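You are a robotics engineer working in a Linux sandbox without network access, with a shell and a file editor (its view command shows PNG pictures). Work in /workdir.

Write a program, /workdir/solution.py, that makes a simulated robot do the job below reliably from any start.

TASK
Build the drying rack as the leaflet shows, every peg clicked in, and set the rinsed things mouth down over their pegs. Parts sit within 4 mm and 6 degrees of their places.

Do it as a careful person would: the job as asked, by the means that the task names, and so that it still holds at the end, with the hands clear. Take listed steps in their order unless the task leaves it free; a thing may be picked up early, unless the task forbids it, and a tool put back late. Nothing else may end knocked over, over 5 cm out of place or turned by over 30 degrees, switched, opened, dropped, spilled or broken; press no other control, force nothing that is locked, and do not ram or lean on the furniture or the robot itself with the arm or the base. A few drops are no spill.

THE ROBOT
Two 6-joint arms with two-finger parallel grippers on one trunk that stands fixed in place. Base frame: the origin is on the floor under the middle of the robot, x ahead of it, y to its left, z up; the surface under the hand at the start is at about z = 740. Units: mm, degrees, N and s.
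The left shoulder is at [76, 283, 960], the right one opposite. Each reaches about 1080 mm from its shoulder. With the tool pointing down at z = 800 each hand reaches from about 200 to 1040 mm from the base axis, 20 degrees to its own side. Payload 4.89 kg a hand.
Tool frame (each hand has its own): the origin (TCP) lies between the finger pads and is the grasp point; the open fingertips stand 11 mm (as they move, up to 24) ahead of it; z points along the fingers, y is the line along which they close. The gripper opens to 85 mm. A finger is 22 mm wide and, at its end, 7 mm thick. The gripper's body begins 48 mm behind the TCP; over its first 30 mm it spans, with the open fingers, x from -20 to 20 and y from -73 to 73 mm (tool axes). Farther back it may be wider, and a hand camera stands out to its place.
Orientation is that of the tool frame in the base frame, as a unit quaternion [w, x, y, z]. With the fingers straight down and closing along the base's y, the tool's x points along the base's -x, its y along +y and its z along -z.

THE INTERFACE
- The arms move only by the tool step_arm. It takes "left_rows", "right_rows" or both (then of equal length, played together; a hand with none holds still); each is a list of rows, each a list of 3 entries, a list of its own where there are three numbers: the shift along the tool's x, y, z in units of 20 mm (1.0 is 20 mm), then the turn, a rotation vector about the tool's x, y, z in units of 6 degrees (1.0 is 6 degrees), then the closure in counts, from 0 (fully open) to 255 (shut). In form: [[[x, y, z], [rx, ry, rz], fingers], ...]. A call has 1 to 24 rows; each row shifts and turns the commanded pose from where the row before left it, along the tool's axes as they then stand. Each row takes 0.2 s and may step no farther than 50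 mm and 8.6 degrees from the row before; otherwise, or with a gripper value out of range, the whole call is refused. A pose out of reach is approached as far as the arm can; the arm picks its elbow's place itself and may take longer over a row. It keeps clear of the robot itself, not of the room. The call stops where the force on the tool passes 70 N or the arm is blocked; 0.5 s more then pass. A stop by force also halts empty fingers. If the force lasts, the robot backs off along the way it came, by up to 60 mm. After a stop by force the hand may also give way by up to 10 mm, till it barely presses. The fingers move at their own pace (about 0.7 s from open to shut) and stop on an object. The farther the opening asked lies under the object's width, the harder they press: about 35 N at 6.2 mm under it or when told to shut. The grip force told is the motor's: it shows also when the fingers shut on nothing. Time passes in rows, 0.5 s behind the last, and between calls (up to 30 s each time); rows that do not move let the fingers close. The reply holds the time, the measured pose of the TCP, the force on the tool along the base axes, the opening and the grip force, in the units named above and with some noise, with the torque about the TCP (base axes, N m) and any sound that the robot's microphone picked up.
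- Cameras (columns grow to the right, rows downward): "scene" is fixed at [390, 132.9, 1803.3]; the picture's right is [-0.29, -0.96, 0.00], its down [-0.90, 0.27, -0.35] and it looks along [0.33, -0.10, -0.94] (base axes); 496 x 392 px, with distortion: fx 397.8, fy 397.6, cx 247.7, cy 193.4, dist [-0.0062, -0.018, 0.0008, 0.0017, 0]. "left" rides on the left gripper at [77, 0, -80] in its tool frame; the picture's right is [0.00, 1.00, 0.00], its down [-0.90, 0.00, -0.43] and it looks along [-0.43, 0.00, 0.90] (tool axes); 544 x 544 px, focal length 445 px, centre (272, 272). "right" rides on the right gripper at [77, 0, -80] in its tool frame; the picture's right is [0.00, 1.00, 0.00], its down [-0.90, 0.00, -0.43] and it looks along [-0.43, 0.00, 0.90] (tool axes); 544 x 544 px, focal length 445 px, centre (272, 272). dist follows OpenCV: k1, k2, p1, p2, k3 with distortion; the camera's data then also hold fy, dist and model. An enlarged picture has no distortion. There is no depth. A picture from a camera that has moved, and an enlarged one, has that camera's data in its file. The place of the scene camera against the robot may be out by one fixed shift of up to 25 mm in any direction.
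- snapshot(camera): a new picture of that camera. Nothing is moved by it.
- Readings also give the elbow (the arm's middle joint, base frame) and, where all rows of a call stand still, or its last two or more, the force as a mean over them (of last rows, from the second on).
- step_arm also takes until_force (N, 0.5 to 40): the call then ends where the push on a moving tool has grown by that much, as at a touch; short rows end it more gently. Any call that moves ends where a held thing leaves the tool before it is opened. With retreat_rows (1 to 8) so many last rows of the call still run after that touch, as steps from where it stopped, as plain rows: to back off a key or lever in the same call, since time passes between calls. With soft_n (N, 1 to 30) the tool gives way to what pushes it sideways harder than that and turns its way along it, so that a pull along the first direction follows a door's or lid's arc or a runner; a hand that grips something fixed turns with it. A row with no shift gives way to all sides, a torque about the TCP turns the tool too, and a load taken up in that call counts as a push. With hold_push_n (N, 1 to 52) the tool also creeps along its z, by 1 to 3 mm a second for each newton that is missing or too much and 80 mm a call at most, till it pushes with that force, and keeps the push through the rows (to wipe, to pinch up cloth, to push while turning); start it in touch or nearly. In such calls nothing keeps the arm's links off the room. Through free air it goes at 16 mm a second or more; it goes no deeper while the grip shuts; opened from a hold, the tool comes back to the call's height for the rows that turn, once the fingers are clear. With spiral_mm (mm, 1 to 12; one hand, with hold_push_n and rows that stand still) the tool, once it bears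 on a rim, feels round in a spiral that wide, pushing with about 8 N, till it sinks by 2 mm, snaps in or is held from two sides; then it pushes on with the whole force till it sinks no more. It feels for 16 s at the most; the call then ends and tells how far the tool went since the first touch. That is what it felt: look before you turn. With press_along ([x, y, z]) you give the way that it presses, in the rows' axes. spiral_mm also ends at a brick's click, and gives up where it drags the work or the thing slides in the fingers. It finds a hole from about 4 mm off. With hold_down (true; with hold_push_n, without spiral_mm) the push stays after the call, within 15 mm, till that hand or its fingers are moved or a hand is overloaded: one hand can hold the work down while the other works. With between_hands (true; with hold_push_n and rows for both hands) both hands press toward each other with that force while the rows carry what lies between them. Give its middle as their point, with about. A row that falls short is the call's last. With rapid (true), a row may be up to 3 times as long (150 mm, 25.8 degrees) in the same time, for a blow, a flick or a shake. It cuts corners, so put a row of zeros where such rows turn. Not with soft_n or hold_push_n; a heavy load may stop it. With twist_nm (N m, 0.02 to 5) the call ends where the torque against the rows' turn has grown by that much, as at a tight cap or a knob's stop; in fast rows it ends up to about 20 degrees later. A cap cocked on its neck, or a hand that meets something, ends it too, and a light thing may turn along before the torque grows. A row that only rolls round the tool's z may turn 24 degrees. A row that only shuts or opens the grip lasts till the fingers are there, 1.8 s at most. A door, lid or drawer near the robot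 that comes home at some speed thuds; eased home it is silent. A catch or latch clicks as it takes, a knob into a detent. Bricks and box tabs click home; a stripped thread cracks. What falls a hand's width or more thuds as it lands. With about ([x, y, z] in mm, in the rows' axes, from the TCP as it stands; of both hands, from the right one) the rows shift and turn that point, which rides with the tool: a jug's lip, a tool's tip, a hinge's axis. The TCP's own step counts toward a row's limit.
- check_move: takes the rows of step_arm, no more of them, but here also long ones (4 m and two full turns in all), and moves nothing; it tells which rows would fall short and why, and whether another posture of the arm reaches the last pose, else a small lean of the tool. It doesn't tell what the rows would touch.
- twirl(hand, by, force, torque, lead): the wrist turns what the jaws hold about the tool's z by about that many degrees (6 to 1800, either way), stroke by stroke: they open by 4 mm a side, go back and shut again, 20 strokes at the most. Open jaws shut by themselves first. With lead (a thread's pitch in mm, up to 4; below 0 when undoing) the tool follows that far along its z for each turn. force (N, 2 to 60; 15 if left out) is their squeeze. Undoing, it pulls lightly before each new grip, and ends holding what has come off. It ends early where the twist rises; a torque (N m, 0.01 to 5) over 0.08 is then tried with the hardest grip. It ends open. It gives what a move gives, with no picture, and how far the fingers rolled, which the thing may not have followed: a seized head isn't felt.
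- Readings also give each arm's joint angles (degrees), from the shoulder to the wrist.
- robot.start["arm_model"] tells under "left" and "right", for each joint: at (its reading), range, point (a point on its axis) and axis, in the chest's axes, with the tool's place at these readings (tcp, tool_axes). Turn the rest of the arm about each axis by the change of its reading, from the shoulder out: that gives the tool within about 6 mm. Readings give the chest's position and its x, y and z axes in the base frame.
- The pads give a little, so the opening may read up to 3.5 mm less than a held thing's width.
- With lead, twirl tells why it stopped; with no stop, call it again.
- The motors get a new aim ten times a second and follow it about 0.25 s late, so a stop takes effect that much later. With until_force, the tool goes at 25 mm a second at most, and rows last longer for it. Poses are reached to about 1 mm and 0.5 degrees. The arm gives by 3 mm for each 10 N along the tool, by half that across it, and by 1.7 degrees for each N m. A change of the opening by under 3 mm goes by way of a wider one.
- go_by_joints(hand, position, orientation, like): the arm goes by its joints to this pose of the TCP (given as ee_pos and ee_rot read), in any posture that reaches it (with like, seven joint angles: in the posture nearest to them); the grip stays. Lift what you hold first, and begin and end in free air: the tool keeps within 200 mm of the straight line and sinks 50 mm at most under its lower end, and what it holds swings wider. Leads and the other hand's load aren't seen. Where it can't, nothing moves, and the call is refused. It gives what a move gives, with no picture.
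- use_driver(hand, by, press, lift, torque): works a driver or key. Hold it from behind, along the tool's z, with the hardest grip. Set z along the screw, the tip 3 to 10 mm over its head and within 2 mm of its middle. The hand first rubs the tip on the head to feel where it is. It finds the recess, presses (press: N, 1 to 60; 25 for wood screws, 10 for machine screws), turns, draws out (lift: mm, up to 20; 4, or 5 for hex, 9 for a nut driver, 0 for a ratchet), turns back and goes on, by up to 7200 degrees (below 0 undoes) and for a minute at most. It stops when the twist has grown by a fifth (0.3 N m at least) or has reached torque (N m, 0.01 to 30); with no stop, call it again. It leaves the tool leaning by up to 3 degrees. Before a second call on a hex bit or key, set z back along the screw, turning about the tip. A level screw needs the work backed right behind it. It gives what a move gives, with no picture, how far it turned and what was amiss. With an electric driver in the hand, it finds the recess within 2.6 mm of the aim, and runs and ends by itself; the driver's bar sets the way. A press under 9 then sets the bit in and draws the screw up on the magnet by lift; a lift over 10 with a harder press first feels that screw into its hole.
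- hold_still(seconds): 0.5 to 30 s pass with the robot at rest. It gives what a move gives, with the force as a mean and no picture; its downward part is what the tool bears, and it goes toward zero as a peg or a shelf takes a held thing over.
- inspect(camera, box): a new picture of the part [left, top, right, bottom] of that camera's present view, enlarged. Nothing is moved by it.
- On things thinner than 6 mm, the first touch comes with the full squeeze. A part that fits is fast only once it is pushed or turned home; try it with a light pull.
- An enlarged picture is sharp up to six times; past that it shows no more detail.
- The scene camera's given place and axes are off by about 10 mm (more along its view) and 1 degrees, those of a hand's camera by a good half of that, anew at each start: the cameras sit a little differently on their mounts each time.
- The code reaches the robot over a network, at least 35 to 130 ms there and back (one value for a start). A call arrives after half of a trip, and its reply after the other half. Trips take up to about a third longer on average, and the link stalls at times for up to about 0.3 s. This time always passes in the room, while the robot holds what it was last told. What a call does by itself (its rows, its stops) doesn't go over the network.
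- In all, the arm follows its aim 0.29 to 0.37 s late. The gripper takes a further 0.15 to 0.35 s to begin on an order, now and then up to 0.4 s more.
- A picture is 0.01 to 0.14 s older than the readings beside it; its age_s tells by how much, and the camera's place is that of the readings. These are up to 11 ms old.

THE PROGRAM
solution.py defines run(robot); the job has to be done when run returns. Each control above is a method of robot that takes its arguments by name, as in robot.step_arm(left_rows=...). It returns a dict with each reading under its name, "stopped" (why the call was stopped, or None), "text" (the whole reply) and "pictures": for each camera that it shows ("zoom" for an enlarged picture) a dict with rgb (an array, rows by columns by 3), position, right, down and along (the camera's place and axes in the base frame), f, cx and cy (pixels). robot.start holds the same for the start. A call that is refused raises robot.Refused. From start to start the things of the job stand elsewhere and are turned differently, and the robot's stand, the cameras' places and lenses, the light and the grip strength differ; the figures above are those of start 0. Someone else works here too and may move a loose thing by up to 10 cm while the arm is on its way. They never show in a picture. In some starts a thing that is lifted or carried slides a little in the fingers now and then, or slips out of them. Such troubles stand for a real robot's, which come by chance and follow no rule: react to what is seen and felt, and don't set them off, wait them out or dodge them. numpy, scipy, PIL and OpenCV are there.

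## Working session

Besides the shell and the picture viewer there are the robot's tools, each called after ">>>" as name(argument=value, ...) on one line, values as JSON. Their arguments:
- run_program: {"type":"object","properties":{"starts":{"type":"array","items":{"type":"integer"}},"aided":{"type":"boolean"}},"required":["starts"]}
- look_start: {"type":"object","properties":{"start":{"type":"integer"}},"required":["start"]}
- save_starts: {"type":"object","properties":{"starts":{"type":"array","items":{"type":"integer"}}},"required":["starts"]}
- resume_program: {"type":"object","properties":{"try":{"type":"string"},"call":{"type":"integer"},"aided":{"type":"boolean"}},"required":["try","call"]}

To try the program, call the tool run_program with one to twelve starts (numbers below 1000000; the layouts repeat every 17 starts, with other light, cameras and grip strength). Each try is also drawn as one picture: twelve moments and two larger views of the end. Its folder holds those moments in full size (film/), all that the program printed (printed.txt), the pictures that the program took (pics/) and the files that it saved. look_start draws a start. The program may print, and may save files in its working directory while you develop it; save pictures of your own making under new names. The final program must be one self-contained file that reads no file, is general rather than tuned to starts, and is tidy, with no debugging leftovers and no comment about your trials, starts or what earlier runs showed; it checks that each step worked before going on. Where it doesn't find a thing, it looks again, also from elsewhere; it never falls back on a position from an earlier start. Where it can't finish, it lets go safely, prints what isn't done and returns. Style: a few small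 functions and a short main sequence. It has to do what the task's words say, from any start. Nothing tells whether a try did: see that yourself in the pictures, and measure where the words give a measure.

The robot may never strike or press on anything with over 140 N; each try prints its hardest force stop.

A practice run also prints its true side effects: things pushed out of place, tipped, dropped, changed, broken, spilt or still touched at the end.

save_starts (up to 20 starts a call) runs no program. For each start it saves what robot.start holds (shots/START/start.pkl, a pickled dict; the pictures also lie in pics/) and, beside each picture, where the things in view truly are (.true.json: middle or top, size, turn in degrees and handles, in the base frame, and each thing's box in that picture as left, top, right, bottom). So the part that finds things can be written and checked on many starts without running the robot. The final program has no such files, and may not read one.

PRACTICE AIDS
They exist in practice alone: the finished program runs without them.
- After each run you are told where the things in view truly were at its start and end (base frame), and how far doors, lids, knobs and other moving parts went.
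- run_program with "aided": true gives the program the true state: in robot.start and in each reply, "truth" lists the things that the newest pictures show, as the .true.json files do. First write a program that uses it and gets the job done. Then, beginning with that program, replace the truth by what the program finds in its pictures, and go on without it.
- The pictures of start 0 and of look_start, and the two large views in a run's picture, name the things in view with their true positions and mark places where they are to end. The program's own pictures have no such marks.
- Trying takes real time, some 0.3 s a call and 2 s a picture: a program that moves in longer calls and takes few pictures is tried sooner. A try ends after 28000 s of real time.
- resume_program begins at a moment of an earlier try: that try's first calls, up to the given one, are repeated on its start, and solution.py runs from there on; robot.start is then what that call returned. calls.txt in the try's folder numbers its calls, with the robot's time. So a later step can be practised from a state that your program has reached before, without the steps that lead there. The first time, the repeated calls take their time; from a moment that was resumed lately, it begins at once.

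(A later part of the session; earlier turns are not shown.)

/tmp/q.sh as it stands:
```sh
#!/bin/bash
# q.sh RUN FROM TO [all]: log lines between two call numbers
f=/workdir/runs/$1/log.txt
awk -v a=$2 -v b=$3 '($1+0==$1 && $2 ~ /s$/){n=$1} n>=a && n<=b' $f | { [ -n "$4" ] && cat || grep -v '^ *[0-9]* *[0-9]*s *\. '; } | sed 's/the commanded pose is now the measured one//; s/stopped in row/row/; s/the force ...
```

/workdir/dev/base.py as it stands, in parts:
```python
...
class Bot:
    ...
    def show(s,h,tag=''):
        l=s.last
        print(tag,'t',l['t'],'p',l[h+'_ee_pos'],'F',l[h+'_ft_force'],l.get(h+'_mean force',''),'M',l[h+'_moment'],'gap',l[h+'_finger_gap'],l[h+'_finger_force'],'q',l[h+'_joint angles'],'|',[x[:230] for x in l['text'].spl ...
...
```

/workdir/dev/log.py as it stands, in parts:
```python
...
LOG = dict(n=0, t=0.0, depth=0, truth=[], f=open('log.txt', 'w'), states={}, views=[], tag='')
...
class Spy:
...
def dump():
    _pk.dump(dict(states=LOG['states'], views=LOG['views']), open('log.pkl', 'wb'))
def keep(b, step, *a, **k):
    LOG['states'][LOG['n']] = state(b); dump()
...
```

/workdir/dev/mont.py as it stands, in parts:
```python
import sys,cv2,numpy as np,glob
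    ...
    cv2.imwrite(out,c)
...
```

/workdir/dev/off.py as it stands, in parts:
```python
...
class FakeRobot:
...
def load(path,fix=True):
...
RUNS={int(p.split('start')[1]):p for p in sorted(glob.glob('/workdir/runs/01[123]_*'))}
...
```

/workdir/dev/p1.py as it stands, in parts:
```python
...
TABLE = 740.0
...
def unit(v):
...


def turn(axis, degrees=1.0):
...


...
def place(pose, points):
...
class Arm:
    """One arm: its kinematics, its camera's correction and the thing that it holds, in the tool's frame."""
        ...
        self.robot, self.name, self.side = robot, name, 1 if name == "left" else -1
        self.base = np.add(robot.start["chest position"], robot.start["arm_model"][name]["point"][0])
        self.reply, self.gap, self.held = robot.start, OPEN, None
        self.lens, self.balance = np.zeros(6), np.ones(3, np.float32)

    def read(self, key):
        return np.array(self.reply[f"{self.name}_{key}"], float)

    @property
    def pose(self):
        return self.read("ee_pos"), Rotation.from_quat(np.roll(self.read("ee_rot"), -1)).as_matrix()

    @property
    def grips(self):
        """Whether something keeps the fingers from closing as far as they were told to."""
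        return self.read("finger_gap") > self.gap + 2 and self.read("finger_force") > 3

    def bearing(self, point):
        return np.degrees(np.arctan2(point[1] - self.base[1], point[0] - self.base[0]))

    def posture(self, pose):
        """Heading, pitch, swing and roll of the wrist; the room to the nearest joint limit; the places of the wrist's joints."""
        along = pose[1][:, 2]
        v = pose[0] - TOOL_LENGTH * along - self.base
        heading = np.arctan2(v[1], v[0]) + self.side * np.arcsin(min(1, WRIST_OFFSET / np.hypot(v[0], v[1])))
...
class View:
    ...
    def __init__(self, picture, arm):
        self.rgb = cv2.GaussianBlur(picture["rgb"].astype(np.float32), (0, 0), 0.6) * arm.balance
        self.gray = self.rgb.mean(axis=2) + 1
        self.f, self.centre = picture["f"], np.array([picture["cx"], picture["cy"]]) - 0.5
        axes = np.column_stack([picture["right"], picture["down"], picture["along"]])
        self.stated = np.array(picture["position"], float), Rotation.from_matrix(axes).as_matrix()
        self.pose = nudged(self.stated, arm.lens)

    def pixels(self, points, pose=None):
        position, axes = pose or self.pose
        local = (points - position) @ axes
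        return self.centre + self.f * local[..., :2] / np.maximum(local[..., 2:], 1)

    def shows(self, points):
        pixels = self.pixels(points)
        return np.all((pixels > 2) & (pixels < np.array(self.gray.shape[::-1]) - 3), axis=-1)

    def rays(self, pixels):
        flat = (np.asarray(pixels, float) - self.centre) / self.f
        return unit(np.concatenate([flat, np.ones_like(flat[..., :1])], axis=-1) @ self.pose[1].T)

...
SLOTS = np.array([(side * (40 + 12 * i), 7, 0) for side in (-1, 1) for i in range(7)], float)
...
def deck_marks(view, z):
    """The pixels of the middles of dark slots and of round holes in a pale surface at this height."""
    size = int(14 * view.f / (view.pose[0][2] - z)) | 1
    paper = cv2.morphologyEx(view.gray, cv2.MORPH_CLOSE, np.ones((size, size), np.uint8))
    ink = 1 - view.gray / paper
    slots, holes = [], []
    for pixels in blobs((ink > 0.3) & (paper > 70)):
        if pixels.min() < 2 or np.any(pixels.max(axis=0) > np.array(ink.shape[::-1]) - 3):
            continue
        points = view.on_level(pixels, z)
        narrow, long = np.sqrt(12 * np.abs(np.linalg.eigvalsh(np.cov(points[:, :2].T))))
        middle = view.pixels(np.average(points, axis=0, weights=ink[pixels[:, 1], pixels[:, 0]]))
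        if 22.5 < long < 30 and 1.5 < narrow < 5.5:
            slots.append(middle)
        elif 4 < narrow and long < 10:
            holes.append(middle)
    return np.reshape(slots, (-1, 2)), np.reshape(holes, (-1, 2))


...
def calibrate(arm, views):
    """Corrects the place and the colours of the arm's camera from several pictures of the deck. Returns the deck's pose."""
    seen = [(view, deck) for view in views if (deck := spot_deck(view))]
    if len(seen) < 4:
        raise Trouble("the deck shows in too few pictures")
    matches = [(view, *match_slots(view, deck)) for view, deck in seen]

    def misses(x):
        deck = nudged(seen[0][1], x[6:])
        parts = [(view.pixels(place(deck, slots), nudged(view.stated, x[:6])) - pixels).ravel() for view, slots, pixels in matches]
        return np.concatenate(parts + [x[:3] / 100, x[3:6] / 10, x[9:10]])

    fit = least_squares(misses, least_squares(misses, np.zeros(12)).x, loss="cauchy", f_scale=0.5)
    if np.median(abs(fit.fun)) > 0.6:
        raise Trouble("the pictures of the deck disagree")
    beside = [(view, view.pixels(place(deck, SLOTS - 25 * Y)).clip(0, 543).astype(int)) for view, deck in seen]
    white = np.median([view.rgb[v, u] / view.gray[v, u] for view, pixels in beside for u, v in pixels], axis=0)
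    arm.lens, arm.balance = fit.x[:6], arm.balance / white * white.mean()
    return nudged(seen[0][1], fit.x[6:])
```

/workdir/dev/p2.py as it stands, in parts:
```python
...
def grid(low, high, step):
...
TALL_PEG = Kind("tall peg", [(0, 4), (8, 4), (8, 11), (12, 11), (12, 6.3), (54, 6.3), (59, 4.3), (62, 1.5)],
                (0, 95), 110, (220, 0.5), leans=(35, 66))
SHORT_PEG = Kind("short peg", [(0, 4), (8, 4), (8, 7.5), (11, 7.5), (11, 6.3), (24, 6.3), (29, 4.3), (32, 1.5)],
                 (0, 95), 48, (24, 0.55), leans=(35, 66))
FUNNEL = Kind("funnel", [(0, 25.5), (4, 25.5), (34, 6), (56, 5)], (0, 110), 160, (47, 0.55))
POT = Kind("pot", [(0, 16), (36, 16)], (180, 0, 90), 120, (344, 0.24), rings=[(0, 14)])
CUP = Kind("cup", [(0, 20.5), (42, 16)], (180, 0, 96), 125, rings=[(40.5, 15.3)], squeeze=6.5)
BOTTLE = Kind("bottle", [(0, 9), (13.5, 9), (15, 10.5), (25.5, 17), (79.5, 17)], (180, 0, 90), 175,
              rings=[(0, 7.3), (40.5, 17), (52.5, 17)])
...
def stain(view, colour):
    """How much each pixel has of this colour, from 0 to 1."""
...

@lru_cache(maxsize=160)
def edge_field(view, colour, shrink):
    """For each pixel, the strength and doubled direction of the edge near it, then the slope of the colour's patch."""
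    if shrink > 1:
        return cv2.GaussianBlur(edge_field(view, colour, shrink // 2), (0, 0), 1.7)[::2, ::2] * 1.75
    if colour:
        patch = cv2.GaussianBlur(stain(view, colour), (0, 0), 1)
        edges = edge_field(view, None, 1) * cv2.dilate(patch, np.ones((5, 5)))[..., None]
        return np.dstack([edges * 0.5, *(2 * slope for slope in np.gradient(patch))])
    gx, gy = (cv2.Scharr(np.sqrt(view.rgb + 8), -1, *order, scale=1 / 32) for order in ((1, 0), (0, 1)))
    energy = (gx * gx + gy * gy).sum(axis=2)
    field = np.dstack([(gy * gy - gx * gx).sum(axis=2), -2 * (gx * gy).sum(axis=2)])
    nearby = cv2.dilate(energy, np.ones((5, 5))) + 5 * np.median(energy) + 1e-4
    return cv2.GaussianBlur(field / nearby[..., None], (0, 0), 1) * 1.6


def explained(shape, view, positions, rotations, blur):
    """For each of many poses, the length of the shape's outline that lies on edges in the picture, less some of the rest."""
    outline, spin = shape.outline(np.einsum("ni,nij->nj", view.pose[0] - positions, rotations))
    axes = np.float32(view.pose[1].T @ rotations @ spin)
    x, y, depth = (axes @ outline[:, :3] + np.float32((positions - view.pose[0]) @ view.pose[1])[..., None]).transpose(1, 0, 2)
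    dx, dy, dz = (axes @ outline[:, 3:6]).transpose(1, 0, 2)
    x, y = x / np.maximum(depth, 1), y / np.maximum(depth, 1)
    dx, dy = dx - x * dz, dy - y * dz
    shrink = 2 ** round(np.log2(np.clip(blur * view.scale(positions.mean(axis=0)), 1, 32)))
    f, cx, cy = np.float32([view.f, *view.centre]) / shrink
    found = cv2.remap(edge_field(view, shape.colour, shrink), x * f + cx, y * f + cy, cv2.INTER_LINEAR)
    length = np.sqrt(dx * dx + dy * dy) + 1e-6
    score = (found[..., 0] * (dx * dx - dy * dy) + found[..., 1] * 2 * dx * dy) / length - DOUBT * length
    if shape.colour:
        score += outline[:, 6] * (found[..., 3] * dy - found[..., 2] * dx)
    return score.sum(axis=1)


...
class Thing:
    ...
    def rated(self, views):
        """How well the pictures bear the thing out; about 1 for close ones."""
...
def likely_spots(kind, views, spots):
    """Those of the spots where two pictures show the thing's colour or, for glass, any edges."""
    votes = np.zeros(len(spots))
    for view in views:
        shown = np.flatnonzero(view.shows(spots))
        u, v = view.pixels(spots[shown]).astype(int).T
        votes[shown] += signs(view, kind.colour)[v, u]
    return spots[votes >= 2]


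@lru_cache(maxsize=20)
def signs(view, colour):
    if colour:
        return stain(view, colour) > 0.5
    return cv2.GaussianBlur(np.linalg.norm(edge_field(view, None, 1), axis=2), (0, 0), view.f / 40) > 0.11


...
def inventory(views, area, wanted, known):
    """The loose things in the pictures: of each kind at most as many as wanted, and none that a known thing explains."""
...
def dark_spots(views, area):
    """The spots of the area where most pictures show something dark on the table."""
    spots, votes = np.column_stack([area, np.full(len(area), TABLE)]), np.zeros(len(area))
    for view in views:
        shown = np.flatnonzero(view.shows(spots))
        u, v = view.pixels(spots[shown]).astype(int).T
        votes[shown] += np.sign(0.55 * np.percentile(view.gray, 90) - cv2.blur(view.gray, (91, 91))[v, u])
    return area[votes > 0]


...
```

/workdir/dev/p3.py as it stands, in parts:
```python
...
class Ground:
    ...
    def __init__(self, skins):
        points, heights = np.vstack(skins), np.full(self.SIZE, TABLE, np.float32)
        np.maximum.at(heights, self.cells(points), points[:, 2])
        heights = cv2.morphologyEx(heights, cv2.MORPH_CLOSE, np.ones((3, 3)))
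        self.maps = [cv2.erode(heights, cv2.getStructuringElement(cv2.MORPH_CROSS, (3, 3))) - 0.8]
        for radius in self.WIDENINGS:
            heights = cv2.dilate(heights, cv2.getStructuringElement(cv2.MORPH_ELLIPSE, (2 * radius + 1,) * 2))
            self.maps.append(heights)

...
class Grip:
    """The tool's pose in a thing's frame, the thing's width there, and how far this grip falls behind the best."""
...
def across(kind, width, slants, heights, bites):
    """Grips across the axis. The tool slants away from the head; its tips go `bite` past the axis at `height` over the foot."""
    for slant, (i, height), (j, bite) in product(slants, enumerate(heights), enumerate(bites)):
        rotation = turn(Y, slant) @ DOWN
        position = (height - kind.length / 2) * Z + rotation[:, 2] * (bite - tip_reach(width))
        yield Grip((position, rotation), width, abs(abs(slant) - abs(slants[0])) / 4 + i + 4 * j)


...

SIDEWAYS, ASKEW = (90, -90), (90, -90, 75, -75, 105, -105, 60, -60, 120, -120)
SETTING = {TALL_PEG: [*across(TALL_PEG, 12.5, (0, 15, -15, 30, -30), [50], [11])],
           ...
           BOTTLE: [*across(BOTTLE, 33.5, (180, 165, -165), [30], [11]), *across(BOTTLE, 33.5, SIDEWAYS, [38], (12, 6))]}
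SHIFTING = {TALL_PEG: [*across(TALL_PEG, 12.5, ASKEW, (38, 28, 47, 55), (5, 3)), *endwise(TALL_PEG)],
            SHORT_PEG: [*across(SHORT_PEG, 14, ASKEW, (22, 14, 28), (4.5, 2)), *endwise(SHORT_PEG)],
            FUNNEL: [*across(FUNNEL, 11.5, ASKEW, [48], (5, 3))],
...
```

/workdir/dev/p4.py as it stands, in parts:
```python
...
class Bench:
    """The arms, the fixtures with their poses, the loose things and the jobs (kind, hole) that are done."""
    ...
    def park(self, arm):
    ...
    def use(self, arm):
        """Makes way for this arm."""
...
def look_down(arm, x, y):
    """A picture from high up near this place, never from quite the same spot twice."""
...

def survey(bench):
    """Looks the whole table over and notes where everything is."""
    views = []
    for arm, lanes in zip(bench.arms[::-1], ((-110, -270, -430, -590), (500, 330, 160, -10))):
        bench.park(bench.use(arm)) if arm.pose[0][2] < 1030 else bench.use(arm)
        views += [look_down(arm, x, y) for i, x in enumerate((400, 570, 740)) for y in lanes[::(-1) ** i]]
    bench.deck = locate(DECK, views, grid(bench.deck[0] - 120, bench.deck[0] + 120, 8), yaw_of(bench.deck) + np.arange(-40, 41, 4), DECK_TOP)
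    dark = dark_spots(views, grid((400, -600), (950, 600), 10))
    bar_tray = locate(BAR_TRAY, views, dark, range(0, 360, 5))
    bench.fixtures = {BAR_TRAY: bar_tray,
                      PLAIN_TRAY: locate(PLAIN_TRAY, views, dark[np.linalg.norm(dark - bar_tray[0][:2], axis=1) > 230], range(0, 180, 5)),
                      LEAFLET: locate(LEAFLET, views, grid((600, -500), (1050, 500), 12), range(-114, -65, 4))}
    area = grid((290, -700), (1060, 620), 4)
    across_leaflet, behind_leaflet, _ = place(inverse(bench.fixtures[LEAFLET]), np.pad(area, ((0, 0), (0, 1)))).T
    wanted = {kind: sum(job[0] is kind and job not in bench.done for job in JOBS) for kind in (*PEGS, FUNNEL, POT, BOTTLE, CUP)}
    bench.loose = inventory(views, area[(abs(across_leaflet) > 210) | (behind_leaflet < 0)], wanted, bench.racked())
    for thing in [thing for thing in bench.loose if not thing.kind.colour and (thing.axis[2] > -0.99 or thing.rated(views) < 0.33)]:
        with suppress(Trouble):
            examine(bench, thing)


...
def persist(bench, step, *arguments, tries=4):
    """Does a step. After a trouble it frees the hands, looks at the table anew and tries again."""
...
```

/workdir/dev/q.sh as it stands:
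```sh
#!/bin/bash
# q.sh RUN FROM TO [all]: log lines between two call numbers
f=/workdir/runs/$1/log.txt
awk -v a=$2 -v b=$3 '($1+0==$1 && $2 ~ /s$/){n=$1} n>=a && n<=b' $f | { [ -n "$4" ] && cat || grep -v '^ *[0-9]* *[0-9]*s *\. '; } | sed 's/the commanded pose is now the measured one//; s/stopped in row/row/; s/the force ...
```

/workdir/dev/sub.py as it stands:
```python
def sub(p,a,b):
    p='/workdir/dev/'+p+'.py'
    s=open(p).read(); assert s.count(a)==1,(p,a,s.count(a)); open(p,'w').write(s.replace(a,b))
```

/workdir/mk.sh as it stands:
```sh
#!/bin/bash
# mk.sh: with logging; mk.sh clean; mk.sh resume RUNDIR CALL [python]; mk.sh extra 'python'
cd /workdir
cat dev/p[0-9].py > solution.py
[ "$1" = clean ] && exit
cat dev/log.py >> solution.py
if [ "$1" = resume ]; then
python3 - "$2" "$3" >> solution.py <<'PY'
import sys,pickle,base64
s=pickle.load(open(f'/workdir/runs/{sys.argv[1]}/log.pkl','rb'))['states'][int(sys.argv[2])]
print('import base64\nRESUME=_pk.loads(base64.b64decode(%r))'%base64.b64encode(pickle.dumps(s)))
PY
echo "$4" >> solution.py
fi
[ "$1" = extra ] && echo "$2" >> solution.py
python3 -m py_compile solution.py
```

```bash
cd /workdir && python3 - <<'EOF'
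exec(open('dev/sub.py').read())
sub('p3','(3, 3))) - 0.8]','(3, 3))) - 2]')
sub('p3','''        yield Grip((position, rotation), width, abs(abs(slant) - abs(slants[0])) / 4 + i + 4 * j)
''','''        yield Grip((position, rotation), width, abs((slant + 45) % 90 - 45) / 4 + i + 4 * j)


def askew(kind, width, heights, bites):
    """Grips from the side, for which the bite counts from the corner of the pads."""
    for slant in (90, -90, 75, -75, 105, -105, 60, -60, 120, -120):
        cos, sin = abs(turn(Z, slant)[0, :2])
        yield from across(kind, width, [slant], heights, (np.array(bites) - 11 * cos) / sin)
''')
s=open('dev/p3.py').read()
s=s.replace("SIDEWAYS, ASKEW = (90, -90), (90, -90, 75, -75, 105, -105, 60, -60, 120, -120)","SIDEWAYS = 90, -90")
import re
s=re.sub(r"across\((\w+), ([\d.]+), ASKEW, ",r"askew(\1, \2, ",s)
s=s.replace("(38, 28, 47, 55), (5, 3))","(38, 28, 47, 55), (7, 4.5, 3))").replace("(22, 14, 28), (4.5, 2))","(22, 14, 28), (4.5, 2.5))")
open('dev/p3.py','w').write(s)
EOF
grep -A6 '^SHIFTING' dev/p3.py
(python3 /tmp/e.py 26 27 19 30 > /tmp/e1.txt & python3 /tmp/e.py 31 32 18 20 > /tmp/e2.txt; wait); cat /tmp/e1.txt /tmp/e2.txt; ./mk.sh
```

```text
SHIFTING = {TALL_PEG: [*askew(TALL_PEG, 12.5, (38, 28, 47, 55), (7, 4.5, 3)), *endwise(TALL_PEG)],
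            SHORT_PEG: [*askew(SHORT_PEG, 14, (22, 14, 28), (4.5, 2.5)), *endwise(SHORT_PEG)],
            FUNNEL: [*askew(FUNNEL, 11.5, [48], (5, 3))],
            POT: [*askew(POT, 32, [18], (10, 5)), *endwise(POT)],
            CUP: [*askew(CUP, 39, [18], (10, 5)), *endwise(CUP)],
            BOTTLE: [*askew(BOTTLE, 33.5, (50, 40, 66), (10, 5))]}

26: tL18L18 tL18L18 tL18L17 tL14R18 sR15R18 sL18L18 sL-24SHIFT(w32 t1) bL15R17 bR18L17 bR18L17 bR17L14 cR18L15 fR17R18 pL18R15  11s
27: tL18L18 tL18L17 tL18L17 tL18L16 sL18L18 sL17L17 sL-111SHIFT(w32 t21) bR17L18 bR18L17 bR18L16 bR18L15 cR18L15 fL16L17 pL17R15  11s
19: tL18L18 tL16L17 tL10L9 tL-3SHIFT(w62 t0) sR18R18 sL18L17 sL-1L2 bR18L18 bR18L16 bR18L9 bR18L6 cR18L15 fR10R18 pL17R15  10s
30: tL18L18 tL18L18 tL18L18 tL14R18 sL18L18 sL18L18 sL13SHIFT(w14 t4) bL17R17 bL15R17 bR18L17 bL6SHIFT(w33.5 t19) cR18L15 fR14R18 pR18L14  13s
31: tR18R18 tL18L17 tL15L17 tL-7SHIFT(w12.5 t17) sL5L8 sL1SHIFT(w14 t22) sL17SHIFT(w14 t3) bR13L17 bR18L17 bR18L17 bR-1L17 cR18L13 fR18R18 pL16R14  17s
32: tL18L18 tL18L18 tL18L17 tL18L16 sL18L18 sL17L18 sL-25SHIFT(w32 t3) bR18L18 bR18L17 bR18L17 bR18L14 cR18L15 fR18R18 pL18R15  13s
18: tL18L18 tL18L17 tL10SHIFT(w12.5 t5) tL-7R18 sL18L18 sL9L17 sL1L9 bR18L18 bR12L17 bL16R17 bR18L15 cR18L15 fR18R18 pR18L13  11s
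20: tL18L18 tL18L17 tL18L17 tL18L16 sL18L18 sL7L9 sL10SHIFT(w14 t3) bL15R18 bR17L17 bR18L16 bR18L15 cR17L15 fL15L17 pR18L13  10s
```

>>> run_program(starts=[1,2,4,7,9,10,12,13,14,15], aided=true)

```text
start 1: the simulator could not run this start; take another

start 2: the simulator could not run this start; take another

start 4: the simulator could not run this start; take another

start 7: the simulator could not run this start; take another

start 9: the simulator could not run this start; take another

start 10: the program ran to its end; ended at 1373 s after 707 calls; force stops 0; side effects: none; picture: runs/020_start10/film.png
truly, at the start (base frame, mm): drip tray middle [615.0, -88.0, 748.0], turned -90.0 degrees; peg deck middle [540.0, 277.0, 765.0], turned -21.0 degrees; rinsed bottle middle [821.0, -373.0, 780.0], turned -140.0 degrees; rinsed bottle middle [721.0, -409.0, 784.0], turned -94.0 degrees; rinsed bottle middle [517.0, -557.0, 780.0], turned 8.0 degrees; rinsed bottle middle [838.0, -447.0, 780.0], turned -155.0 degrees; measuring cup middle [636.0, -321.0, 765.0], turned -97.0 degrees; yellow funnel middle [395.0, -200.0, 768.0], turned -97.0 degrees; lens pot middle [478.0, -88.0, 758.0], turned 62.0 degrees; tall peg middle [817.0, 311.0, 771.0], turned 16.0 degrees; tall peg middle [785.0, 400.0, 771.0], turned 60.0 degrees; tall peg middle [489.0, 87.0, 771.0], turned 157.0 degrees; tall peg middle [790.0, 210.0, 771.0], turned -12.0 degrees; short peg middle [844.0, 228.0, 756.0], turned -130.0 degrees; short peg middle [572.0, 95.0, 756.0], turned -144.0 degrees; short peg middle [766.0, 320.0, 751.0], turned -176.0 degrees
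truly, at the end (base frame, mm): drip tray middle [616.0, -88.0, 748.0], turned -90.0 degrees; peg deck middle [616.0, -89.0, 763.0], turned -90.0 degrees; rinsed bottle middle [821.0, -373.0, 780.0], turned -140.0 degrees; rinsed bottle middle [660.0, -59.0, 804.0], turned -56.0 degrees; rinsed bottle middle [659.0, 3.0, 804.0], turned -147.0 degrees; rinsed bottle middle [838.0, -447.0, 780.0], turned -155.0 degrees; measuring cup middle [636.0, -321.0, 765.0], turned -97.0 degrees; lens pot middle [478.0, -88.0, 758.0], turned 62.0 degrees; tall peg middle [660.0, -179.0, 783.0], turned -25.0 degrees; tall peg middle [659.0, -59.0, 783.0], turned 21.0 degrees; tall peg middle [659.0, 2.0, 783.0], turned 157.0 degrees; tall peg middle [660.0, -119.0, 783.0], turned -33.0 degrees; short peg middle [576.0, -89.0, 768.0], turned -120.0 degrees; short peg middle [575.0, -9.0, 768.0], turned -154.0 degrees; short peg middle [576.0, -169.0, 768.0], turned 0.0 degrees; job tray middle [635.0, -363.0, 746.0], turned -81.0 degrees
Trouble: the fingers did not close on the thing.
Trouble: no loose bottle shows.
Trouble: no loose bottle shows.
Trouble: no loose bottle shows.
Trouble: no loose bottle shows.
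Gave up: no loose bottle shows. Not done: bottle, bottle, cup, funnel, pot.

start 12: the simulator could not run this start; take another

start 13: the simulator could not run this start; take another

start 14: the simulator could not run this start; take another

start 15: the simulator could not run this start; take another
```

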